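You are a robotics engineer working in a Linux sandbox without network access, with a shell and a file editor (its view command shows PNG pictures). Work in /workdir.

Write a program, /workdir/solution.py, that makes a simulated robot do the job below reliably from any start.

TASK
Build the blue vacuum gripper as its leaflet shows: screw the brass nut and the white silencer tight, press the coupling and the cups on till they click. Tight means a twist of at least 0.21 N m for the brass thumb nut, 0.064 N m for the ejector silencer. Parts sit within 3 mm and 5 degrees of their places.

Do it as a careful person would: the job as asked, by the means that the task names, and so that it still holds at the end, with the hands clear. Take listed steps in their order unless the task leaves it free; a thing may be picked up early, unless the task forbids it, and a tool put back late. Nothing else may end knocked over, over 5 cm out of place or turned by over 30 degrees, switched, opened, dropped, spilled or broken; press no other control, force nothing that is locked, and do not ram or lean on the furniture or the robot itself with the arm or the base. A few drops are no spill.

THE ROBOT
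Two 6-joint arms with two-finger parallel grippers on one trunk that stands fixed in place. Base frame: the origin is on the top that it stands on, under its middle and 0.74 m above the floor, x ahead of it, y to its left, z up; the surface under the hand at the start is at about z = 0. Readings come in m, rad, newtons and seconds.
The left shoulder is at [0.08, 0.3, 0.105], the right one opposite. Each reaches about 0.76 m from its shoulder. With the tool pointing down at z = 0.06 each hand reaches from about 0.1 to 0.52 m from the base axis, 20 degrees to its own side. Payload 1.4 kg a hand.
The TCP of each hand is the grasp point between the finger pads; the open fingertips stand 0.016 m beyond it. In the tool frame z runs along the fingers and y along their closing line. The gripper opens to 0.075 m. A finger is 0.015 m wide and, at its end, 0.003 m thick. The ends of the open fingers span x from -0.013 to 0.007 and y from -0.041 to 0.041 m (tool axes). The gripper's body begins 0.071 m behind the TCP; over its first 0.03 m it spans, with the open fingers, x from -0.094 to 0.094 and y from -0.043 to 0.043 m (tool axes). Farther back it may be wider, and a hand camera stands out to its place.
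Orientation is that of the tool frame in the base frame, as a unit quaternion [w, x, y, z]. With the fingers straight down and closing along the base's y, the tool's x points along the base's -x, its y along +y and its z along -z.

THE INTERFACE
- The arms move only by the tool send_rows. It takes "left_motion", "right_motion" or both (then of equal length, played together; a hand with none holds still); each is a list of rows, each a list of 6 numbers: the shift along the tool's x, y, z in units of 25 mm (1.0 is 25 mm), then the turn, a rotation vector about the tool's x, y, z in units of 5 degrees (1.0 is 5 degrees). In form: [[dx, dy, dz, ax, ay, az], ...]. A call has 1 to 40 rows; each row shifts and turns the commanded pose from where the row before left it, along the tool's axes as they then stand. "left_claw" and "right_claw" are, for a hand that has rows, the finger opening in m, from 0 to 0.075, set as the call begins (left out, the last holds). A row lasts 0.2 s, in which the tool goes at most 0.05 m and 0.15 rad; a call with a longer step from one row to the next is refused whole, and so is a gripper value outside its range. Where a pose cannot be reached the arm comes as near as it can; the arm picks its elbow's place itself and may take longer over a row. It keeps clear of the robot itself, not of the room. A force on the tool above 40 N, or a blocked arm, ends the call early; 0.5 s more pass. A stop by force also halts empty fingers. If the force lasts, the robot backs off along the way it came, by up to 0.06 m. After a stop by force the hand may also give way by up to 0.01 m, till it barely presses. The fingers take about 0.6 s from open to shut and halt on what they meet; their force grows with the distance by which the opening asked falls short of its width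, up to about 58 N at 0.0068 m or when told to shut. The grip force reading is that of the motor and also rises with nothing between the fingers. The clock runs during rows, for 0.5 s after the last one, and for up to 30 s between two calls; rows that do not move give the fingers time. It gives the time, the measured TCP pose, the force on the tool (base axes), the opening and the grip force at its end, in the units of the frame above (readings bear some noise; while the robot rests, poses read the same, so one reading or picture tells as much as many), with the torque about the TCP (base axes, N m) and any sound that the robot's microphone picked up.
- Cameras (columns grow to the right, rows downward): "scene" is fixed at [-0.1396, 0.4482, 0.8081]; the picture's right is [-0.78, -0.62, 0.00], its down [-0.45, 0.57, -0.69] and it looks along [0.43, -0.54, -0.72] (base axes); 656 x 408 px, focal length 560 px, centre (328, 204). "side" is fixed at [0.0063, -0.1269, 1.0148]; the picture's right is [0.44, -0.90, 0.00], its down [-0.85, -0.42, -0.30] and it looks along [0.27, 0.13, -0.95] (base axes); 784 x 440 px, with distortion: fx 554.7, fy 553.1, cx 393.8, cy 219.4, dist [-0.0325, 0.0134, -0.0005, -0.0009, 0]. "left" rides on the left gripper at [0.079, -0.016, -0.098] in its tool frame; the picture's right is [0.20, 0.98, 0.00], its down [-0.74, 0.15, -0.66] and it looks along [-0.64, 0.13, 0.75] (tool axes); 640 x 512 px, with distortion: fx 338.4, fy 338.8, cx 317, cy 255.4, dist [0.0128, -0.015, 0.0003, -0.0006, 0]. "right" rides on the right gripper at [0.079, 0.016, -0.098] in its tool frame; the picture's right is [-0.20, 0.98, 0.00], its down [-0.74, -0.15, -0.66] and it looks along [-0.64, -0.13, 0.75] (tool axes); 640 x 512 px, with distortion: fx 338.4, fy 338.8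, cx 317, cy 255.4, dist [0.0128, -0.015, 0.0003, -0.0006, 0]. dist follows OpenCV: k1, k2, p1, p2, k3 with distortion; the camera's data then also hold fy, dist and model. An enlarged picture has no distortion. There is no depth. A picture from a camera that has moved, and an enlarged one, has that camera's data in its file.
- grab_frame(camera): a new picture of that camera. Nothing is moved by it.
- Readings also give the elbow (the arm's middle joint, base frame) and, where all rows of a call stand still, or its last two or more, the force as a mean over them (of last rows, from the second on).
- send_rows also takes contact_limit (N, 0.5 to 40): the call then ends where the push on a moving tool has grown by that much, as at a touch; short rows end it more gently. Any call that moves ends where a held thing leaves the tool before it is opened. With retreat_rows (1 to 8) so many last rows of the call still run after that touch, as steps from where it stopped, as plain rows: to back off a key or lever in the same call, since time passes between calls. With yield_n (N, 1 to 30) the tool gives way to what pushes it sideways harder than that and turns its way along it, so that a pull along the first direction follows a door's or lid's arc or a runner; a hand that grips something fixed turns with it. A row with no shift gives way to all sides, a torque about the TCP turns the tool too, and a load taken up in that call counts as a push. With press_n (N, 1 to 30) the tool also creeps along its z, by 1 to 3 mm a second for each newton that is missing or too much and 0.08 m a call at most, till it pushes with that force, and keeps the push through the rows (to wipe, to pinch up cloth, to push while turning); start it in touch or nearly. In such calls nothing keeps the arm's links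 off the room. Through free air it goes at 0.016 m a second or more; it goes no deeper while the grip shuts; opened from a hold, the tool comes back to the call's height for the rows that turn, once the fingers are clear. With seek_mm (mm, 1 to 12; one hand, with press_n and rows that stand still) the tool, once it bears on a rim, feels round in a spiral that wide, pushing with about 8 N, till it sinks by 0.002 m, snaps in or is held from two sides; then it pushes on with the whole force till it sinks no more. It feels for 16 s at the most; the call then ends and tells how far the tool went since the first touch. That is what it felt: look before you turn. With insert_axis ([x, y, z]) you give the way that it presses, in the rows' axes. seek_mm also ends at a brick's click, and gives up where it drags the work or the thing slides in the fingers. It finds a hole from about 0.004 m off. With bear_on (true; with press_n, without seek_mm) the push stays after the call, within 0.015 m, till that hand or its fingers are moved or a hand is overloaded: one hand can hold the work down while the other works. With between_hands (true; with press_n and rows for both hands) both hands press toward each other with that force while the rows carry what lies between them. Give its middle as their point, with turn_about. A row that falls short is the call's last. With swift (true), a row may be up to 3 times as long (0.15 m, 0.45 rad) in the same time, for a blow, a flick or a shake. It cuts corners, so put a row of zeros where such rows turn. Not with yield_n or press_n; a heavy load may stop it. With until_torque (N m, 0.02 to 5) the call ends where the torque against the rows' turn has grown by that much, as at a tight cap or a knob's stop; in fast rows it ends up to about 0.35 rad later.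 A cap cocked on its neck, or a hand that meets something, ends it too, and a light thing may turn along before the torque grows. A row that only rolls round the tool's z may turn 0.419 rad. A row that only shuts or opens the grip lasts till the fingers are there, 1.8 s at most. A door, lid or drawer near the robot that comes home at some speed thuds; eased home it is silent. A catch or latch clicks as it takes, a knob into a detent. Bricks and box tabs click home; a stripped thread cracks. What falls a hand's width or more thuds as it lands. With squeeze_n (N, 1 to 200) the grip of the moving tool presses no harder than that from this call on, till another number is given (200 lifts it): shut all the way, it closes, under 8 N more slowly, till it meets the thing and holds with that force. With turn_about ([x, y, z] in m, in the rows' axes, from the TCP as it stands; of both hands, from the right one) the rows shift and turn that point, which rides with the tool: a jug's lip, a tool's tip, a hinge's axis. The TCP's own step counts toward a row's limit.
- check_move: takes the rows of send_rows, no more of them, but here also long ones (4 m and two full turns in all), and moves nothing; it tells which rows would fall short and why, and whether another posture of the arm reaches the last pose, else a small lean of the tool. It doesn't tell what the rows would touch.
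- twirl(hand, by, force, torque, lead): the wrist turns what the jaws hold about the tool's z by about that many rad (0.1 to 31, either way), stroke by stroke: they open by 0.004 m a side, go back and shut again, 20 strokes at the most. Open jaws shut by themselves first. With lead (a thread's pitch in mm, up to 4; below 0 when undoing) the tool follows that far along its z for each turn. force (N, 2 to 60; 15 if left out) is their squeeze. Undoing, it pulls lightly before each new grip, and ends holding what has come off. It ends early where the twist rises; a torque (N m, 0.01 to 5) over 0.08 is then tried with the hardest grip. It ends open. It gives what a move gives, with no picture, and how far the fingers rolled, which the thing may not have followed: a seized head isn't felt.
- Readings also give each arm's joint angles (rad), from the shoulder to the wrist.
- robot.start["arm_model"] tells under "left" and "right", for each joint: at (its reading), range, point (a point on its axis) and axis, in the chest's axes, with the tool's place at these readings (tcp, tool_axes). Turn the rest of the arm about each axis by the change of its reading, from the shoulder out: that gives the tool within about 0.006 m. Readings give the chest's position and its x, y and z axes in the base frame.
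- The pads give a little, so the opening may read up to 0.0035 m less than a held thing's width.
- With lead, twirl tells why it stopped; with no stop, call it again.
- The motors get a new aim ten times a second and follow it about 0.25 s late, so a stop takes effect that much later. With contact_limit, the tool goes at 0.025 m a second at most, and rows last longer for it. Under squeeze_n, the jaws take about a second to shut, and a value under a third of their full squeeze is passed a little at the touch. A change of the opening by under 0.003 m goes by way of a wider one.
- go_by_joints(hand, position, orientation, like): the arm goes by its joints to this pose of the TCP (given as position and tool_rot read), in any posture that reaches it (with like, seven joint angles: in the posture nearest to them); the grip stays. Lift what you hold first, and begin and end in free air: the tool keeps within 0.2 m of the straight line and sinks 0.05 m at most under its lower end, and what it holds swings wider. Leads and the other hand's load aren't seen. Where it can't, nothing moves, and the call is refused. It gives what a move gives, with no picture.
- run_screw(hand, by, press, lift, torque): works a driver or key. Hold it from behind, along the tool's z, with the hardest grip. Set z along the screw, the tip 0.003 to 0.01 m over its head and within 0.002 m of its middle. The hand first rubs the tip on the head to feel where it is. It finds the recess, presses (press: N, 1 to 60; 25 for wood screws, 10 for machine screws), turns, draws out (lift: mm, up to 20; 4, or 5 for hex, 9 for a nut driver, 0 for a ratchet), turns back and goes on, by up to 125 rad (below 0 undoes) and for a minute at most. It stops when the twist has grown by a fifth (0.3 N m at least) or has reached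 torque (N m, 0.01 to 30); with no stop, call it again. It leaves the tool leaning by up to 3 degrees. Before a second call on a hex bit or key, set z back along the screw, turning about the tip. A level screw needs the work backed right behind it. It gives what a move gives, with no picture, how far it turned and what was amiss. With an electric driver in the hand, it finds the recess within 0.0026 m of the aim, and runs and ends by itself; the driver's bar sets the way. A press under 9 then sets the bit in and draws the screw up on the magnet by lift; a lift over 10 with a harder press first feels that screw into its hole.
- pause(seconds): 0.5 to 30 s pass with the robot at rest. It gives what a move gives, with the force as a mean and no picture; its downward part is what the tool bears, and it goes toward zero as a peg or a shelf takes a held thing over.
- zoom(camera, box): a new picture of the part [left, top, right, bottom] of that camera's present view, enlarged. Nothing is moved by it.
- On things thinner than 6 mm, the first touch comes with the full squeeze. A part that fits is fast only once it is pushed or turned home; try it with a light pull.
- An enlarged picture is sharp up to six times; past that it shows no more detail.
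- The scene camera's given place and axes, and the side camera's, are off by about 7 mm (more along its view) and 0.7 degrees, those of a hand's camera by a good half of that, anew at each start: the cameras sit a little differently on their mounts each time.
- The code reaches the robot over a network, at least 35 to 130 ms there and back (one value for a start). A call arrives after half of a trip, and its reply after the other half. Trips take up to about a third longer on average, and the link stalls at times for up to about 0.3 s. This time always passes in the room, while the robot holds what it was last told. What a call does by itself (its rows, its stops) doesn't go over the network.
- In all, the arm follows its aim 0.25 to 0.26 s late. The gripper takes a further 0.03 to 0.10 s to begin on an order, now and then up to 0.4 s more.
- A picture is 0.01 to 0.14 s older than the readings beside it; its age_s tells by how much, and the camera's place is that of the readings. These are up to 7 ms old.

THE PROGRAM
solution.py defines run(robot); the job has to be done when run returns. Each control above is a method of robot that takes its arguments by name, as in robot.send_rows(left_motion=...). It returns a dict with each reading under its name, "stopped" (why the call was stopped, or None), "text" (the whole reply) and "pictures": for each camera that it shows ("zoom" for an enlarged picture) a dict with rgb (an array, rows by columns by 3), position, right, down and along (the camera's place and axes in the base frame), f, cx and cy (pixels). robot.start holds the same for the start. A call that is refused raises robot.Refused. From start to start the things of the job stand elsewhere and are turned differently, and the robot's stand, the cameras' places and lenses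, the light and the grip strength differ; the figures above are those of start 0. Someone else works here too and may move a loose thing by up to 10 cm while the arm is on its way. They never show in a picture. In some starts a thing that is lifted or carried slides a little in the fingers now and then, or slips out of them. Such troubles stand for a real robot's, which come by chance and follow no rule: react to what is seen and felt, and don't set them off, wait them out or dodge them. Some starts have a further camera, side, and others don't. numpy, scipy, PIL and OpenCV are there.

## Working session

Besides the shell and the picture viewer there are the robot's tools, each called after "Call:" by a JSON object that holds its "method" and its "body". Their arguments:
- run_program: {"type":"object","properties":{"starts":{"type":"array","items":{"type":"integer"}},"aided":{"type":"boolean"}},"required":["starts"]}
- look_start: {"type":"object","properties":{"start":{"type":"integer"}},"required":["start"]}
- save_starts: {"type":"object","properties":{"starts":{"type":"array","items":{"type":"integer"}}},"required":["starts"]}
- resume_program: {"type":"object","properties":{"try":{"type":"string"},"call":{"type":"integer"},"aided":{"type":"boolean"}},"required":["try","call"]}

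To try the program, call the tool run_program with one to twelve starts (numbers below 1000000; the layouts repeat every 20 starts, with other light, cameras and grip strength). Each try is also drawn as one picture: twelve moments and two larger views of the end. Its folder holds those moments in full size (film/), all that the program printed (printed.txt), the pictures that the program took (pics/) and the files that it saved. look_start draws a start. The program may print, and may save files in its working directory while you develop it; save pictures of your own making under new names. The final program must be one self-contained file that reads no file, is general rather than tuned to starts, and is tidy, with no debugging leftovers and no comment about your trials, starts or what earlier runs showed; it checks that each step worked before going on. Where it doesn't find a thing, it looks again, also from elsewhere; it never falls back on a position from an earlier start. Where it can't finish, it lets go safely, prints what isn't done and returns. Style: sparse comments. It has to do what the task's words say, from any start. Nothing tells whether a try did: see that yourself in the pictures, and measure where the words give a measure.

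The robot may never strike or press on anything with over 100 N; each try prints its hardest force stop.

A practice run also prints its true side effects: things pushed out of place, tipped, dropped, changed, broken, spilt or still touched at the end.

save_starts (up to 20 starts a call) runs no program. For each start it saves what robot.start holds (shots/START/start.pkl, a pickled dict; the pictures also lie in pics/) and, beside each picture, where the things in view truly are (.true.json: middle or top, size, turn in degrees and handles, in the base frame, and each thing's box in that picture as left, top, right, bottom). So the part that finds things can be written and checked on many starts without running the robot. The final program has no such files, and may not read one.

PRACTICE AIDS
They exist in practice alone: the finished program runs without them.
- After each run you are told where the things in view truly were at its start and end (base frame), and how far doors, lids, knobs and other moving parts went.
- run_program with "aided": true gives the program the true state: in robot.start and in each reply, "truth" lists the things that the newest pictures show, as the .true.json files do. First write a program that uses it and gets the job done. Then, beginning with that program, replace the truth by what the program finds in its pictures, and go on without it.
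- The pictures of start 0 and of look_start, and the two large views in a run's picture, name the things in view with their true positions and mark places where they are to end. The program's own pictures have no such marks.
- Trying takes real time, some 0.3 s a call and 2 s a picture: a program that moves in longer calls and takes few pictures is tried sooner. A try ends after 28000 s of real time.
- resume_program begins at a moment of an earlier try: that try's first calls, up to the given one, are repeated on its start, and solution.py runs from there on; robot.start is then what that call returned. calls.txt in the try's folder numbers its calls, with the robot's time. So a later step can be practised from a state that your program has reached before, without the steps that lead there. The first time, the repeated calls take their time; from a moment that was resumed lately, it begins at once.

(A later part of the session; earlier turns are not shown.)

```bash
cd /workdir && ls -la . dev dev/an runs | head -150 && wc -l dev/*.py
```

```text
.:
total 132
drwxr-xr-x  8 agent agent   4096 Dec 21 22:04 .
drwxr-xr-x 22 root  root    4096 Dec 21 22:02 ..
drwxr-xr-x  3 agent agent   4096 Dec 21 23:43 dev
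drwxr-xr-x  2 agent agent   4096 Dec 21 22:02 pics
drwxr-xr-x 60 agent agent   4096 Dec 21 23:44 runs
drwxr-xr-x 22 agent agent   4096 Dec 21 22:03 shots
-rw-r--r--  1 agent agent 101804 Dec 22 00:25 solution.py
drwxr-xr-x  3 agent agent   4096 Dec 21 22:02 start0
drwxr-xr-x  4 agent agent   4096 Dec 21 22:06 tmp

dev:
total 180
drwxr-xr-x 3 agent agent  4096 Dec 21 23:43 .
drwxr-xr-x 8 agent agent  4096 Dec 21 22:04 ..
drwxr-xr-x 2 agent agent  4096 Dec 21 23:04 an
-rw-r--r-- 1 agent agent   677 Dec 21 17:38 build.py
-rw-r--r-- 1 agent agent  1050 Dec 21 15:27 cam0.py
-rw-r--r-- 1 agent agent   546 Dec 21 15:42 dbg.py
-rw-r--r-- 1 agent agent  3712 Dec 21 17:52 debug.py
-rw-r--r-- 1 agent agent  1420 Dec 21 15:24 e1.py
-rw-r--r-- 1 agent agent  2145 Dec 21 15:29 e2.py
-rw-r--r-- 1 agent agent   566 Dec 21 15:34 e3.py
-rw-r--r-- 1 agent agent  2794 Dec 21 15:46 e4.py
-rw-r--r-- 1 agent agent  2163 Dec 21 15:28 fit0.py
-rw-r--r-- 1 agent agent  2365 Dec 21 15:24 kin0.py
-rw-r--r-- 1 agent agent 12537 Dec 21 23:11 p1_geom.py
-rw-r--r-- 1 agent agent 16465 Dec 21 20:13 p2_vision.py
-rw-r--r-- 1 agent agent 19518 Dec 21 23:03 p3_arm.py
-rw-r--r-- 1 agent agent 16891 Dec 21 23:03 p4_cell.py
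-rw-r--r-- 1 agent agent 32681 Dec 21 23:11 p5_job.py
-rw-r--r-- 1 agent agent   884 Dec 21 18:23 pick.py
-rw-r--r-- 1 agent agent   714 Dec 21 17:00 sheet.py
-rw-r--r-- 1 agent agent  1169 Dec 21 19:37 x1.py
-rw-r--r-- 1 agent agent  1818 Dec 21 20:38 x2.py
-rw-r--r-- 1 agent agent  2607 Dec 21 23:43 x3.py

dev/an:
total 22568
drwxr-xr-x 2 agent agent     4096 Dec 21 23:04 .
drwxr-xr-x 3 agent agent     4096 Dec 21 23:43 ..
-rw-r--r-- 1 agent agent     2719 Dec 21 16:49 a2.py
-rw-r--r-- 1 agent agent     1424 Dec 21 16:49 a3.py
-rw-r--r-- 1 agent agent      588 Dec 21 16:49 a4.py
-rw-r--r-- 1 agent agent     3508 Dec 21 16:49 a5.py
-rw-r--r-- 1 agent agent     2789 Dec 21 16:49 a6.py
-rw-r--r-- 1 agent agent      447 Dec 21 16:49 a7.py
-rw-r--r-- 1 agent agent 11529741 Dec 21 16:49 bodyfits1.pkl
-rw-r--r-- 1 agent agent 11529727 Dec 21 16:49 bodyfits7.pkl
-rw-r--r-- 1 agent agent     1995 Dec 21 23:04 lay.py
-rw-r--r-- 1 agent agent      223 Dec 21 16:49 load.py
-rw-r--r-- 1 agent agent     1141 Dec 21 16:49 mounts.pkl
-rw-r--r-- 1 agent agent     2518 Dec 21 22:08 off.py

runs:
total 428
drwxr-xr-x 60 agent agent  4096 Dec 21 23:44 .
drwxr-xr-x  8 agent agent  4096 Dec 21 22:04 ..
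drwxr-xr-x  2 agent agent  4096 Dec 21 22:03 002_start0
drwxr-xr-x  2 agent agent  4096 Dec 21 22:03 003_start0
drwxr-xr-x  2 agent agent  4096 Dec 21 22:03 004_start0
drwxr-xr-x  2 agent agent  4096 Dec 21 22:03 004_start20
drwxr-xr-x  2 agent agent  4096 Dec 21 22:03 005_start0
drwxr-xr-x  2 agent agent  4096 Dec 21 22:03 006_start0
drwxr-xr-x  2 agent agent  4096 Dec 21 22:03 006_start1
drwxr-xr-x  2 agent agent  4096 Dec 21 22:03 006_start2
drwxr-xr-x  2 agent agent  4096 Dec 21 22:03 006_start4
drwxr-xr-x  2 agent agent  4096 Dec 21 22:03 007_start1
drwxr-xr-x  2 agent agent  4096 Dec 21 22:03 007_start2
drwxr-xr-x  2 agent agent  4096 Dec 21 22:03 007_start6
drwxr-xr-x  2 agent agent  4096 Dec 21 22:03 007_start7
drwxr-xr-x  2 agent agent  4096 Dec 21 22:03 007_start8
drwxr-xr-x  2 agent agent  4096 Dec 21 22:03 007_start9
drwxr-xr-x  2 agent agent  4096 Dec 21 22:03 008_start1
drwxr-xr-x  2 agent agent  4096 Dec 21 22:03 008_start2
drwxr-xr-x  2 agent agent  4096 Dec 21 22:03 008_start6
drwxr-xr-x  2 agent agent  4096 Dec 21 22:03 008_start7
drwxr-xr-x  2 agent agent  4096 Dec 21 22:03 008_start8
drwxr-xr-x  2 agent agent  4096 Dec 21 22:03 008_start9
drwxr-xr-x  2 agent agent  4096 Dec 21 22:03 009_start0
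drwxr-xr-x  2 agent agent  4096 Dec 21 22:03 009_start3
drwxr-xr-x  2 agent agent  4096 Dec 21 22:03 010_start0
drwxr-xr-x  2 agent agent  4096 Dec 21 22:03 011_start0
drwxr-xr-x  2 agent agent  4096 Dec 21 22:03 011_start1
drwxr-xr-x  2 agent agent  4096 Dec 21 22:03 012_start0
drwxr-xr-x  2 agent agent  4096 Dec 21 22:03 012_start1
drwxr-xr-x  2 agent agent  4096 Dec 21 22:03 013_start0
drwxr-xr-x  2 agent agent  4096 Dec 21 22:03 014_start0
drwxr-xr-x  2 agent agent  4096 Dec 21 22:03 014_start1
drwxr-xr-x  2 agent agent  4096 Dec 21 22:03 015_start1
drwxr-xr-x  2 agent agent 12288 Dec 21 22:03 016_start1
drwxr-xr-x  2 agent agent 12288 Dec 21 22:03 016_start4
drwxr-xr-x  2 agent agent 20480 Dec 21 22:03 017_start1
drwxr-xr-x  2 agent agent 16384 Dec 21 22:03 017_start4
drwxr-xr-x  2 agent agent  4096 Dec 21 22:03 018_start3
drwxr-xr-x  2 agent agent 16384 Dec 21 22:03 018_start4
drwxr-xr-x  2 agent agent  4096 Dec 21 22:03 019_start25
drwxr-xr-x  2 agent agent  4096 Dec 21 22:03 019_start3
drwxr-xr-x  2 agent agent  4096 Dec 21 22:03 020_start3
drwxr-xr-x  2 agent agent 12288 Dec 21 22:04 021_start22
drwxr-xr-x  2 agent agent  4096 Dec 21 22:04 021_start23
drwxr-xr-x  2 agent agent 16384 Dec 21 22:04 021_start26
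drwxr-xr-x  2 agent agent 16384 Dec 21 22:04 021_start29
drwxr-xr-x  4 agent agent 12288 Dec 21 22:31 022_start27
drwxr-xr-x  4 agent agent 12288 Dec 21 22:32 022_start28
drwxr-xr-x  4 agent agent 12288 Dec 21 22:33 022_start30
drwxr-xr-x  4 agent agent 12288 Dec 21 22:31 022_start31
drwxr-xr-x  4 agent agent 12288 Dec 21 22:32 022_start32
drwxr-xr-x  4 agent agent  4096 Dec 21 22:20 022_start43
drwxr-xr-x  4 agent agent 12288 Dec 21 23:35 023_start33
drwxr-xr-x  4 agent agent 16384 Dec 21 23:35 023_start40
drwxr-xr-x  4 agent agent 20480 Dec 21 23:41 023_start41
drwxr-xr-x  4 agent agent 12288 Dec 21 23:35 023_start45
drwxr-xr-x  4 agent agent 12288 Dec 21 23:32 023_start52
drwxr-xr-x  4 agent agent  4096 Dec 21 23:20 023_start63
drwxr-xr-x  4 agent agent  4096 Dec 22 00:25 024_start12
    12 dev/build.py
    19 dev/cam0.py
     8 dev/dbg.py
    66 dev/debug.py
    24 dev/e1.py
    29 dev/e2.py
    15 dev/e3.py
    45 dev/e4.py
    43 dev/fit0.py
    50 dev/kin0.py
   316 dev/p1_geom.py
   323 dev/p2_vision.py
   355 dev/p3_arm.py
   320 dev/p4_cell.py
   629 dev/p5_job.py
    12 dev/pick.py
    12 dev/sheet.py
    27 dev/x1.py
    32 dev/x2.py
    48 dev/x3.py
  2385 total
```

```bash
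cd /workdir && cat dev/p1_geom.py && cat dev/p3_arm.py
```

```text
"""Builds the four-cup vacuum gripper: stems, clamp plate, nut, silencer, coupling, cups."""
from dataclasses import dataclass, replace
from functools import partial

import cv2
import numpy as np
from scipy.spatial import ConvexHull
from scipy.spatial.transform import Rotation

MM = 1e-3
DEG = np.pi / 180
UP = np.array([0.0, 0.0, 1.0])
SIDEWAYS = np.array([0.0, 1.0, 0.0])


class Trouble(Exception):
    """A step did not work and may be tried again."""


# ---------------------------------------------------------------- frames (most take stacks too)

SKEW = np.cross(np.eye(3), np.eye(3)[:, None]).reshape(3, 9)


def norm(vector):
    return np.sqrt(np.square(vector).sum(-1))


def unit(vector):
    return vector / np.maximum(norm(vector), 1e-12)[..., None]


def skew(vector):
    return (vector @ SKEW).reshape(np.shape(vector)[:-1] + (3, 3))


def cross(a, b):
    return (skew(a) @ np.asarray(b)[..., None])[..., 0]


def rot(vector):
    angle = np.maximum(norm(vector), 1e-9)[..., None, None]
    k = skew(vector) / angle
    return np.eye(3) + np.sin(angle) * k + (1 - np.cos(angle)) * k @ k


def rotvec(turn):
    sine = turn.reshape(turn.shape[:-2] + (9,)) @ SKEW.T / 2
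    size = np.maximum(norm(sine), 1e-12)
    return sine * (np.arctan2(size, (np.trace(turn, axis1=-2, axis2=-1) - 1) / 2) / size)[..., None]


def squared(axes):
    """The turn nearest to three rounded axes."""
    u, _, v = np.linalg.svd(np.array(axes).T)
    return u @ v


def swing(a, b):
    """The shortest turn that takes direction a to direction b."""
    axis = cross(a, b)
    return rot(unit(axis) * np.arctan2(norm(axis), np.dot(a, b)))


def frame(position=(0, 0, 0), turn=np.eye(3)):
    pose = np.zeros(np.broadcast_shapes(np.shape(position)[:-1], turn.shape[:-2]) + (4, 4))
    pose[..., :3, :3], pose[..., :3, 3], pose[..., 3, 3] = turn, position, 1
    return pose


def spun(angle, axis=UP):
    return frame(turn=rot(np.multiply.outer(angle, axis)))


def inverse(pose):
    turn = pose[..., :3, :3].swapaxes(-1, -2)
    return frame(-(turn @ pose[..., :3, 3:])[..., 0], turn)


def apply(pose, points):
    points = np.asarray(points, float)
    origin = pose[..., None, :3, 3] if pose.ndim > 2 and points.ndim > 1 else pose[..., :3, 3]
    return points @ pose[..., :3, :3].swapaxes(-1, -2) + origin


def nudged(pose, step):
    """The pose shifted by step[:3] and turned about its origin by step[3:], in base axes."""
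    return frame(pose[..., :3, 3] + step[..., :3], rot(step[..., 3:]) @ pose[..., :3, :3])


def shifted(pose, shift):
    return frame(pose[..., :3, 3] + shift, pose[..., :3, :3])


def difference(pose, origin):
    turn = pose[..., :3, :3] @ origin[..., :3, :3].swapaxes(-1, -2)
    return np.concatenate([pose[..., :3, 3] - origin[..., :3, 3], rotvec(turn)], -1)


def steps(start, goal, count):
    way = difference(goal, start)
    return list(nudged(start, np.linspace(way / count, way, count)))


def lean(pose):
    return np.arccos(np.clip(pose[..., 2, 2], -1, 1))


def attitude(pose):
    """0 for upright, 1 for lying, 2 for upside down."""
    return np.digitize(lean(pose), [40 * DEG, 140 * DEG])


def heading(pose):
    return np.arctan2(pose[..., 1, 0], pose[..., 0, 0])


def flat_distance(a, b):
    return norm(a[..., :2, 3] - b[..., :2, 3])


def hand_pose(position, yaw, tilt=0.0):
    """Fingers down, the camera looking along yaw; a positive tilt points the fingers that way too."""
    return frame(position) @ spun(yaw) @ spun(np.pi - tilt, SIDEWAYS)


def grid(*ranges):
    return [values.ravel() for values in np.meshgrid(*ranges, indexing='ij')]


# ---------------------------------------------------------------- shapes

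def line_edge(a, b, spacing=3 * MM):
    """An edge is rows of point and tangent."""
    count = max(2, int(norm(b - a) / spacing))
    share = (np.arange(count)[:, None] + 0.5) / count
    return np.c_[a + share * (b - a), np.tile(unit(b - a), (count, 1))]


def circle_edge(centre, radius, count=0):
    count = count or int(np.clip(radius / MM * 4, 12, 48))
    a = np.arange(count) * 2 * np.pi / count
    return np.c_[centre + radius * np.c_[np.cos(a), np.sin(a), 0 * a], -np.sin(a), np.cos(a), 0 * a]


class Block:
    """A convex solid."""

    def __init__(self, corners, edges=None, colour=None):
        self.corners = np.array(corners, float)
        self.planes = np.unique(ConvexHull(self.corners).equations.round(9), axis=0)
        self.centre = self.corners.mean(0)
        self.reach = norm(self.corners - self.centre).max()
        self.height = self.corners[:, 2].max()
        self.lines = edges
        self.pieces = [(self.corners, colour)]

    def gap(self, points):
        return (points @ self.planes[:, :3].T + self.planes[:, 3]).max(-1)

    def contains(self, points):
        return self.gap(points) < -0.2 * MM

    def edges(self, eye):
        return self.lines

    def rests(self):
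        return spun(np.arange(0, 180, 10) * DEG)


def box(x, y, z, holes=(), colour=None):
    """A box from ranges in mm, with the outline of its top and of the holes (x, y, radius) in it."""
    ring = np.array([(x[0], y[0], z[1]), (x[1], y[0], z[1]), (x[1], y[1], z[1]), (x[0], y[1], z[1])]) * MM
    edges = [line_edge(ring[i - 1], ring[i]) for i in range(4)]
    edges += [circle_edge(np.array([a, b, z[1]]) * MM, r * MM) for a, b, r in holes]
    return Block(np.r_[ring, ring - UP * (z[1] - z[0]) * MM], np.vstack(edges), colour)


class Lathe:
    """A solid of revolution: its profile is (radius, height) in mm, from the foot up."""

    def __init__(self, profile, rims=(), marks=(), colours=((np.inf, None),)):
        self.radii, self.heights = np.array(profile, float).T * MM
        self.radius, self.height = self.radii.max(), self.heights[-1]
        self.centre = UP * self.height / 2
        self.reach = np.hypot(self.radius, self.height / 2)
        rings = [(self.radii[i], self.heights[i]) for i in rims] + [(r * MM, z * MM) for r, z in marks]
        self.rings = [circle_edge(UP * z, r) for r, z in rings]
        self.steps = np.flatnonzero(np.diff(self.heights) > 0)
        self.pieces = []
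        for i in self.steps:
            ends = [circle_edge(UP * self.heights[k], self.radii[k], 20)[:, :3] for k in (i, i + 1)]
            colour = next(name for top, name in colours if self.heights[i] < top * MM - 1e-6)
            self.pieces.append((np.vstack(ends), colour))
        self.corners = np.vstack([points for points, _ in self.pieces])

    def gap(self, points):
        i, z = self.steps, points[..., 2:]
        out = norm(points[..., :2])[..., None] - np.maximum(self.radii[i], self.radii[i + 1])
        over = np.maximum(self.heights[i] - z, z - self.heights[i + 1])
        return (np.hypot(np.maximum(out, 0), np.maximum(over, 0)) + np.minimum(np.maximum(out, over), 0)).min(-1)

    def contains(self, points):
        z = points[..., 2]
        inside = norm(points[..., :2]) < np.interp(z, self.heights, self.radii) - 0.1 * MM
        return inside & (z > self.heights[0] + 0.1 * MM) & (z < self.height - 0.1 * MM)

    def edges(self, eye):
        found = list(self.rings)
        for i in np.flatnonzero(np.diff(self.heights) > 1.9 * MM):
            (r0, r1), (z0, z1) = self.radii[i:i + 2], self.heights[i:i + 2]
            cosine = (r0 + (r1 - r0) / (z1 - z0) * (eye[2] - z0)) / max(np.hypot(*eye[:2]), 1e-6)
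            if abs(cosine) < 0.95:
                for angle in np.arctan2(eye[1], eye[0]) + np.arccos(cosine) * np.array([1, -1]):
                    out = np.array([np.cos(angle), np.sin(angle), 0])
                    found.append(line_edge(out * r0 + UP * z0, out * r1 + UP * z1, MM))
        return np.vstack(found)

    def rests(self):
        """The poses in which it can lie with its middle over the origin, the upright one first."""
        section = np.r_[np.c_[self.radii, self.heights], np.c_[-self.radii, self.heights]] - self.centre[1:]
        hull, poses = ConvexHull(section), []
        for ends, (out, along, offset) in sorted(zip(hull.simplices, hull.equations), key=lambda side: side[1][1]):
            span = section[ends] @ [-along, out]
            if out > -1e-6 and span.min() < 0 < span.max() and np.ptp(span) > 7 * MM:
                pose = frame(-offset * UP) @ spun(np.arctan2(out, -along), SIDEWAYS) @ frame(-self.centre)
                poses += list(spun(np.arange(0, 360, 15 if out > 0.1 else 360) * DEG) @ pose)
        return np.array(poses)


class Balls:
    def __init__(self, centres, radii):
        self.centres, self.radii = centres, radii
        self.centre = centres.mean(0)
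        self.reach = (norm(centres - self.centre) + radii).max()
        shell = unit(np.array(grid(*[(-1, 0, 1)] * 3)).T)
        self.pieces = [(centre + 1.05 * radius * shell, None) for centre, radius in zip(centres, radii)]

    def gap(self, points):
        return (norm(points[..., None, :] - self.centres) - self.radii).min(-1)


@dataclass(eq=False)
class Thing:
    name: str
    shape: object
    pose: np.ndarray
    score: float = 0.0

    @property
    def middle(self):
        return apply(self.pose, self.shape.centre)

    @property
    def top(self):
        return apply(self.pose, self.shape.corners)[:, 2].max()

    def at(self, pose):
        return Thing(self.name, self.shape, pose, self.score)


def clearance(points, radii, things, floor=0.0, most=30 * MM):
    """For each set of balls, the least gap to the things or to a floor."""
    gaps = np.minimum(points[..., 2] - radii - floor, most)
    for thing in things:
        near = norm(points - thing.middle) < thing.shape.reach + radii + most
        if near.any():
            gap = thing.shape.gap(apply(inverse(thing.pose), points[near])) - np.broadcast_to(radii, near.shape)[near]
            gaps[near] = np.minimum(gaps[near], gap)
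    return gaps.min(-1)


def leaflet(foot, right, left):
    """A card that leans back from its foot, with its prop."""
    corners = [(foot + x, y, z) for y in (right, left) for x, z in ((0, -44), (130, 225), (205, -44))]
    return Thing('leaflet', Block(np.array(corners) * MM), frame())


SOCKETS = [(x, y) for x in (17, -17) for y in (45, -45)]
PORT_Y = 86
BODY_TOP = 44 * MM

SHAPES = {
    'stem': Lathe([(4, 0), (5, 1), (5, 12), (9, 12), (9, 17), (6, 17), (6, 35.5), (4.8, 39), (3.5, 39), (3.5, 46),
                   (2.5, 47)], rims=(1, 3, 4, 7), marks=[(1.5, 47)], colours=[(99, 'brass')]),
    'plate': box((-28, 28), (-58, 58), (0, 9), [(x, y, 6.5) for x, y in SOCKETS] + [(0, 0, 4.5)], 'pale'),
    'nut': Lathe([(8, 0), (8, 4.5), (14.4, 4.5), (14.4, 15)], rims=(0, 2, 3), marks=[(4.5, 15), (4.5, 0)],
                 colours=[(99, 'brass')]),
    'coupling': Lathe([(8.1, 0), (8.45, 0.4), (8.45, 19.3), (6, 19.3), (6, 20.3), (7.5, 20.3), (7.5, 23.3), (7, 23.9)],
                      rims=(1, 2, 5, 6), marks=[(2.95, 23.9), (4.25, 0)], colours=[(20, 'dark'), (99, 'blue')]),
    'silencer': Lathe([(9, 0), (9, 9.5), (8.6, 9.5), (8.6, 27), (7.1, 29)], rims=(0, 2, 3, 4),
                      colours=[(9.5, 'dark'), (99, 'pale')]),
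    'cup': Lathe([(9, 0), (9, 10), (12.5, 14), (12.5, 15), (9, 19), (13, 23), (13, 24)], rims=(0, 2, 5, 6),
                 colours=[(99, 'orange')]),
    'rack': box((-40, 40), (-40, 40), (0, 18), colour='pale'),
}
FLAT = ('plate', 'rack')
RESTS = {name: shape.rests() for name, shape in SHAPES.items()}

# The body and what stands around it, in the frame of the middle of the body's top.
BODY = [
    Thing('body', box((-33, 33), (-100, 100), (-18, 0), [(x, y, 5.4) for x, y in SOCKETS]), frame()),
    Thing('stud', Lathe([(3.9, 0), (3.9, 23.5), (3, 25)], rims=(2,)), frame()),
    Thing('nipple', Lathe([(9, 0), (9, 1.5), (8, 3), (4, 3), (4, 11.5), (2.7, 13)], marks=[(1.9, 13)]),
          frame([0, PORT_Y * MM, 0])),
    Thing('port', Lathe([(9, 0), (9, 1.5), (8, 3), (3.9, 3), (3.9, 9), (3, 11)], rims=(5,)),
          frame([0, -PORT_Y * MM, 0])),
]
STAND = [Thing('stand', box(*ranges), frame())
         for ranges in (((-51, 51), (-70, 70), (-44, -33)), ((-28, 28), (-28, 28), (-33, -18)))]
NEIGHBOURS = [Thing('neighbour', box(*ranges), frame())
              for ranges in (((-250, 190), (345, 900), (-44, 10)), ((-500, -30), (-900, -372), (-44, 35)))]
NEIGHBOURS += [leaflet(-46, -885, -413), leaflet(170, 408, 875)]
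TAPES = np.array([-323, 311]) * MM
POLE = Thing('pole', Lathe([(50, 0), (50, 40), (42, 40), (42, 85), (24, 85), (24, 900)]), frame())
BACK = Thing('back', box((-400, -35), (-130, 130), (0, 600)), frame())  # no arm reaches round the pole


# ---------------------------------------------------------------- arms

JOINTS = [0, 1, 3, 4, 5, 6]
FRICTION = np.array([4, 10, 8, 7, 7, 6]) * 1e-3  # how far each motor trails its aim, rad
STIFFNESS = np.array([80, 80, 80, 10, 10, 10.0])  # N m for each rad that a motor is off its aim
PLAY = np.array([1.7, 0.7, 0.3, 0.6, 1.2, 0.5]) * 1e-3  # how far each link trails its motor, rad
SAG = np.array([0, 13.3, -8.1, 103, 90, 0]) * 1e-3  # rad for each kg m that a joint bears
MASSES = np.triu(np.tile([1.0, 0.6, 0.4, 0.9], (6, 1)), -1)
# What is unknown at each start: joint offsets, the arm's footing, the camera's seat.
SPREAD = np.r_[0.012, 0.015, 0.015, 0.05, 0.03, 0.06, [1.5 * MM] * 3, 6e-3, 6e-3, 3e-3, [4 * MM] * 3, [5e-3] * 3]
STILL = [0.0] * 6
WIDEST = 0.075
PAD = np.array([0.7, 0, 9]) * MM  # the middle of the pads' ends, in the tool frame


def finger_section(h):
    """The corners (x, y from the pad, z) of a finger at h mm from its tip."""
    thick = np.interp(h, [0, 28, 51, 87], [2.8, 7.7, 17.4, 28])
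    return np.array([(x, y, 16.4 - h) for x in (7, -5.6 - 0.86 * h) for y in (0, thick)]) * MM


FINGER = [Block(np.r_[finger_section(a), finger_section(b)]) for a, b in ((0, 28), (28, 87))]
FINGER_OUTLINE = np.array([(7.0, 17.4, -35), (6.8, 7.7, -11.5), (6.6, 2.8, 16.6), (6.2, 0, 15.6), (-5.4, 0, 15.4),
                           (-28.7, 0.56, -12)]) * MM
FINGER_POINTS = np.vstack([np.linspace(section[k], section[k + 2], 3 + h // 9) for k in (0, 1)
                           for h in (0, 4, 8, 13, 18, 24, 30, 37, 45, 54, 64, 75, 87) for section in [finger_section(h)]])
PALM = box((-92, 10), (-47, 47), (-101, -70))
FOOT = Lathe([(42, 0), (42, 60), (58, 60), (58, 150)])
FOOT_PLATE = box((-38, 38), (-104, 104), (0, 3))
FOOT_GUARD = box((-35, 35), (-102, 102), (0, 55))  # the robot keeps its hands, as it reads them, out of this


def read_pose(reply, side):
    w, x, y, z = reply[side + '_tool_rot']
    return frame(reply[side + '_position'], Rotation.from_quat([x, y, z, w]).as_matrix())


def both_fingers(points, opening):
    return [(points + SIDEWAYS * opening / 2) * [1, side, 1] for side in (1, -1)]


def reachable(q):
    return np.isfinite(q).all(-1)


class Arm:
    """One arm. Joint angles are as read; poses are true ones, by way of the calibration."""

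    def __init__(self, robot, side):
        self.robot, self.side = robot, side
        self.inward = 1 if side == 'right' else -1
        model, chest = robot.start['arm_model'][side], np.array(robot.start['chest position'])
< truncated lines 371-407 >
...iss).max(-1) < 2e-5
            if found.all():
                break
            slope = np.concatenate([cross(axes, tool[..., None, :3, 3] - points), axes], -1)
            step = np.linalg.solve(slope @ slope.swapaxes(-1, -2) + 1e-7 * np.eye(6), slope @ miss[..., None])[..., 0]
            q = q + step / np.maximum(1, 2 * np.abs(step).max(-1, keepdims=True))
        return np.where(found[..., None], q, np.nan)

    def bend(self, q, errors):
        tool, points, axes = self.chain(q)
        weights = np.concatenate([points[..., 2:5, :], apply(tool, [0, 0, -0.11])[..., None, :]], -2)
        levers = ((weights[..., None, :, :] - points[..., None, :]) * cross(axes, UP)[..., None, :]).sum(-1)
        return errors[..., :6] + SAG * (levers * MASSES).sum(-1)

    def footing(self, errors):
        """Where the arm stands, given that its tool starts about where it is read."""
        bent = self.chain(self.rest + self.bend(self.rest, errors))[0]
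        return nudged(frame(self.rest_tool[:3, 3] + 1.8 * MM * UP), errors[..., 6:12]) @ frame(-bent[..., :3, 3])

    def tool(self, q=None, errors=None):
        q, errors = self.q if q is None else q, self.errors if errors is None else errors
        return self.footing(errors) @ self.chain(q + self.bend(q, errors))[0]

    def camera(self, q=None, errors=None):
        return self.tool(q, errors) @ nudged(self.given_mount, (self.errors if errors is None else errors)[..., 12:])

    def joints_for(self, pose, seed=None, margin=0.03):
        """The angles that put the tool there; NaN where it is out of reach."""
        true = self.invert(inverse(self.footing(self.errors)) @ pose, seed)
        q = true - self.bend(true - self.bend(true, self.errors), self.errors)
        within = (q > self.limits[:, 0] + margin) & (q < self.limits[:, 1] - margin)
        return np.where(within.all(-1, keepdims=True), q, np.nan)

    def limbs(self, q):
        """Balls that cover the camera, the wrist, the forearm and the upper arm."""
        footing = self.footing(self.errors)
        tool, points, axes = self.chain(q + self.bend(q, self.errors))
        near = np.array([(86, 16 * self.inward, -106), (60, 10 * self.inward, -105), (30, 0, -105), (-44, 0, -110),
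                         (-44, 0, -150)]) * MM
        motor = points[..., 4:5, :] - axes[..., 4:5, :] * self.inward * np.array([[-0.04], [0.01], [0.048]])
        share = np.linspace(0, 1, 6)[:, None]
        rods = [points[..., k:k + 1, :] * (1 - share) + points[..., k - 1:k, :] * share for k in (3, 2)]
        radii = np.r_[20, 13, 15, 40, 36, 40, 42, 40, 45, [38] * 4, 55, 55, [42] * 4, 48] * MM
        return apply(footing, np.concatenate([apply(tool, near), motor, *rods], -2)), radii

    def gaps(self, q, things, opening, load=None):
        """The least gap between the arm, with its load, and the things or the robot's feet."""
        points = np.vstack([PALM.corners] + both_fingers(FINGER_POINTS, opening))
        guards = [Thing('guard', FOOT_GUARD, frame(self.points[0] * [1, side, 0])) for side in (1, -1)]
        guarded = clearance(apply(self.chain(q)[0], points), 0, guards, -1)
        if load is not None:
            points = np.r_[points, apply(load.pose, load.shape.corners[::1 + len(load.shape.corners) // 60])]
            points = np.r_[points, apply(load.pose, load.shape.edges(UP)[::3, :3])]
        hand, (limbs, radii) = apply(self.tool(q), points), self.limbs(q)
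        floor = np.r_[np.zeros(16), np.full(len(points) - 8, -4 * MM)]  # fingers and load may skim the mat
        own = clearance(np.concatenate([limbs[..., :8, :], hand], -2), np.r_[radii[:8], np.zeros(len(points))],
                        things + self.foot(), floor)
        return np.min([own, guarded, clearance(limbs[..., 8:-2, :], radii[8:-2], things)], axis=0)

    def foot(self):
        return [Thing('arm', shape, frame(self.points[0] * [1, 1, 0])) for shape in (FOOT, FOOT_PLATE)]

    def fingers(self, tool=None):
        return [Thing('finger', Block(points), self.tool() if tool is None else tool) for block in FINGER
                for points in both_fingers(block.corners, self.width)]

    def bulk(self, q=None):
        """The whole arm, as things that are in the way or in the picture; the camera comes last."""
        q = self.q if q is None else q
        tool, (limbs, radii) = self.tool(q), self.limbs(q)
        balls = [Thing('arm', Balls(limbs[some], radii[some]), frame()) for some in (slice(3, None), slice(3))]
        return self.fingers(tool) + [Thing('arm', PALM, tool)] + self.foot() + balls

    # -- calibration

    def calibrate(self, body, free=False):
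        """Finds the errors that best explain the sightings of the body; with free, the body's pose too."""
        q, seen, weights = (np.array(column) for column in zip(*self.sightings))
        spread = np.r_[SPREAD, np.array([0.05, 0.05, 1 * MM, 0.01, 0.01, 0.1]) if free else np.full(6, 1e-6)]
        x = np.r_[self.errors, np.zeros(6)]
        for _ in range(4):
            tries = x + np.r_[[np.zeros(24)], np.eye(24) * 1e-6][:, None]
            miss = difference(self.camera(q, tries[..., :18]) @ seen, nudged(body, tries[..., 18:]))
            miss = (weights @ miss[..., None])[..., 0]
            miss = (miss / np.sqrt(1 + (miss[0] ** 2).sum(-1, keepdims=True) / 20)).reshape(25, -1)
            slope = (miss[1:] - miss[0]) / 1e-6
            curve, pull = slope @ slope.T + np.diag(1 / spread ** 2), slope @ miss[0] + x / spread ** 2
            curve[12:18, 12:18] += self.seat_weight
            pull[12:18] += self.seat_weight @ (x[12:18] - self.seat)
            x = x - np.linalg.solve(curve, pull)
        self.errors = x[:18]
        return nudged(body, x[18:])

    def find_seat(self):
        """Finds how the camera sits on the hand, from the outline of the open fingers."""
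        view = self.look(apply(self.tool(), [0, 0, -0.005]), 0.1)
        view.pose = self.given_mount
        edges = [line_edge(a, b, 1.2 * MM)[1:-1] if norm(a - b) > 4 * MM else line_edge(a, b, 0.4 * MM)[1:-1]
                 for corners in both_fingers(FINGER_OUTLINE, self.width) for a, b in zip(corners, corners[1:])]
        jaws = Block(np.eye(4)[:, :3] * MM + 0.2 * UP, np.vstack(edges))
        pivot = frame(self.given_mount[:3, 3])
        jaws.lines[:, :3] -= pivot[:3, 3]
        fit = fit_pose([view], [Thing('fingers', jaws, pivot)], (), 11 * MM, (5 * MM, 5e-3), 4 * MM)
        fit = fit_pose([view], [Thing('fingers', jaws, fit.pose)], (), 0, (5 * MM, 5e-3), 0.8 * MM)
        show(view, 'seat', [Thing('fingers', jaws, fit.pose)], text=f'{fit.support:.2f}')  #D
        if fit.support < 0.6:
            return False
        self.seat = difference(pivot @ inverse(fit.pose) @ self.given_mount, self.given_mount)
        self.seat_weight = np.linalg.inv(np.linalg.inv(fit.information + np.diag(1 / SPREAD[12:] ** 2))
                                         + np.diag([0.15 * MM] * 3 + [1e-4] * 3) ** 2)
        self.errors[12:] = self.seat
        note('seat', self.side, self.seat * 1e3, fit.support)  #D
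        return True

    # -- moving

    def read(self, reply):
        self.reply = reply
        angles = np.array(reply[self.side + '_joint angles'])[JOINTS]
        refined = self.invert(read_pose(reply, self.side), angles)
        self.motor = refined if reachable(refined) else angles
        self.width = reply[self.side + '_grip_width']
        self.force = np.array(reply.get(self.side + '_mean force', reply[self.side + '_contact_force']))
        self.moment = np.array(reply[self.side + '_moment'])
        self.heard += str(reply.get('heard', ''))

    @property
    def q(self):
        return self.motor - self.drag * PLAY

    def rows(self, aims, swift):
        rows, last = [], self.chain(self.aim)[0]
        for goal in self.chain(np.array(aims))[0]:
            step = difference(goal, last)
            count = int(1 + max(norm(step[:3]) / 0.045, norm(step[3:]) / (0.4 if swift else 0.145)))
            for _ in range(count):
                rows.append(np.r_[step[:3] @ last[:3, :3] / 0.025, step[3:] @ last[:3, :3] / (5 * DEG)] / count)
                last = nudged(last, step / count)
        return [row.tolist() for row in rows]

    def send(self, rows, opening=None, **options):
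        if opening is not None:
            options[self.side + '_claw'] = float(np.clip(opening, 0, WIDEST))
        for k in range(0, len(rows), 40):
            try:
                self.read(self.robot.send_rows(**{self.side + '_motion': rows[k:k + 40]}, **options))
            except self.robot.Refused as refusal:
                self.lost_aim()
                raise Trouble(f'a move was refused: {refusal}')
            if self.reply['stopped']:
                self.lost_aim()
                raise Trouble(f'the {self.side} arm was stopped: {self.reply["stopped"]}')

    def lost_aim(self):
        self.aim, self.drag = self.motor, np.zeros(6)

    def drive(self, aims, drag, opening=None, wait=0, touching=False, **options):
        """Sends the motors through these aims. In free air, where they come to rest tells where the command is."""
        self.send(self.rows(aims, options.get('swift')) + [STILL] * wait, opening, **options)
        self.aim, self.drag = aims[-1], drag
        if 'out of reach' in self.reply['text'] and norm((self.tool(self.aim) - self.tool())[:3, 3]) > 12 * MM:
            self.lost_aim()
            raise Trouble(f'the {self.side} arm fell short of its aim')
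        if not touching:
            likely = self.motor + drag * FRICTION
            self.aim = likely + np.clip(0.4 * (self.aim - likely), -3e-3, 3e-3)

    def correct(self, shift):
        """Takes note that the command lies that far from where it was thought to be."""
        aim = self.invert(shifted(self.chain(self.aim)[0], shift), self.aim)
        if reachable(aim):
            self.aim = aim

    def bearing(self, q):
        """How far each motor must be led to push down with one newton on what the fingers hold."""
        tool, points, axes = self.chain(q + self.bend(q, self.errors))
        point = apply(tool, PAD if self.held is None else self.held.middle)
        return -cross(axes, point[..., None, :] - points)[..., 2] / STIFFNESS

    def twist(self):
        """The twist against a clockwise turn, beyond friction: by the moment read, and by how far the wrist lags."""
        lag = self.drag[5] * (self.aim - self.motor)[5] - 1.7 * FRICTION[5]
        return (self.moment[2] - 0.03 + 0.9 * STIFFNESS[5] * lag) / 2

    def follow(self, path, opening=None, wait=0, push=0.0, **options):
        """Runs through joint angles, leading each joint by as much as its friction holds it back."""
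        last, drag, aims = self.q, self.drag, []
        for q in path:
            drag = drag + (np.sign(q - last) - drag) * np.clip(np.abs(q - last) / 1.5e-3 - 0.3, 0, 1)
            aims.append(q + drag * (FRICTION + PLAY))
            last = q
        self.drive(aims + push * self.bearing(path), drag, opening, wait, **options)
        note('  moved', len(path), difference(self.tool(), self.tool(last)) * 1e3, 'F', self.force, 'M', self.moment, 'w', self.width * 1e3, self.reply['stopped'], level=1)  #D

    def path(self, poses, near=True):
        q = self.joints_for(np.array(poses), self.q if near else None, margin=0.003)
        if not reachable(q).all():
            raise Trouble(f'the {self.side} arm cannot reach the place')
        return q

    def sweep(self, start, goal, step=0.036):
        """Joint angles evenly spaced from start to goal."""
        tools = self.chain(np.linspace(start, goal, 5))[0]
        ways = difference(tools[1:], tools[:-1])
        count = int(1 + 4 * max(norm(ways[:, :3]).max(), norm(ways[:, 3:]).max() * 0.277) / step)
        return np.linspace(start, goal, count + 1)[1:]

    def move(self, *corners, step=0.012, **options):
        """Goes straight from corner to corner."""
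        poses = [self.tool()]
        for corner in corners:
            way = difference(corner, poses[-1])
            poses += steps(poses[-1], corner, int(1 + max(norm(way[:3]) / step, norm(way[3:]) / 0.13)))
        self.follow(self.path(poses[1:]), **options)

    def lift(self, rise, **options):
        """Goes straight up, or as far of the way as the arm reaches."""
        q = self.joints_for(shifted(self.tool(), np.outer([1, 2, 3], UP) * rise / 3), self.q, margin=0.003)
        if reachable(q[0]):
            self.follow(q[reachable(q)], **options)

    def ease(self, goals, tremor=(2.1, 0.5), push=0.0, touching=False):
        """Goes through poses near by, a row for each, with a fading tremor that keeps the joints from sticking.

        With push (N, for each row) it also bears straight down on what it holds."""
        aims = self.path(goals) + np.multiply.outer(push, self.bearing(self.q))
        swings = np.linspace(*tremor, len(aims) - 1) * (-1) ** np.arange(len(aims) - 1)
        aims[:-1] += np.outer(swings, FRICTION * [1, 1, -1, 1, 1, 1])
        self.drive(aims, np.zeros(6), touching=touching)
        note('  eased', difference(self.tool(), goals[-1]) * 1e3, 'F', self.force * 1.0, 'e', (aims[-1] - self.motor) * 1e3, self.reply['stopped'], level=1)  #D

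    def settle(self, goal, within, tries=2):
        for _ in range(tries):
            miss = difference(self.tool(), goal)
            if norm(miss[:3] * [1, 1, 0.6]) > within or norm(miss[3:]) > 0.4 * DEG + 8 * within:
                self.ease(steps(self.tool(), goal, 3) + [goal] * 6)

    def open(self, opening):
        self.held = None
        self.send([STILL] * 2, opening, squeeze_n=200)
        note('  open', opening, 'w', self.width * 1e3, 'F', self.force, level=1)  #D

    def shut(self, force):
        for _ in range(3):
            self.send([STILL] * 3, 0, squeeze_n=force)
            note('  shut', force, 'w', self.width * 1e3, self.reply[self.side + '_finger_force'], 'F', self.force, level=1)  #D
            if self.reply[self.side + '_finger_force'] > 0.7 * min(force, 40):
                break

    def look(self, around=None, size=0.0):
        """The hand camera's whole picture, or the part of it that spans that size around a point."""
        if around is None:
            picture = self.robot.grab_frame(camera=self.side)['pictures'][self.side]
        else:
            self.lens.pose = self.camera()
            half = np.clip(size * self.lens.scale(around) / 2, 43, 250) * np.array([1.25, 1])
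            middle = np.clip(self.lens.pixel(around), half, self.lens.size - half)
            window = np.r_[middle - half, middle + half].tolist()
            picture = self.robot.zoom(camera=self.side, box=window)['pictures']['zoom']
        view = View(picture)
        motor = self.invert(view.pose @ inverse(self.given_mount), self.motor)
        if reachable(motor):
            self.motor = motor
        view.pose, view.q = self.camera(), self.q
        return view
```

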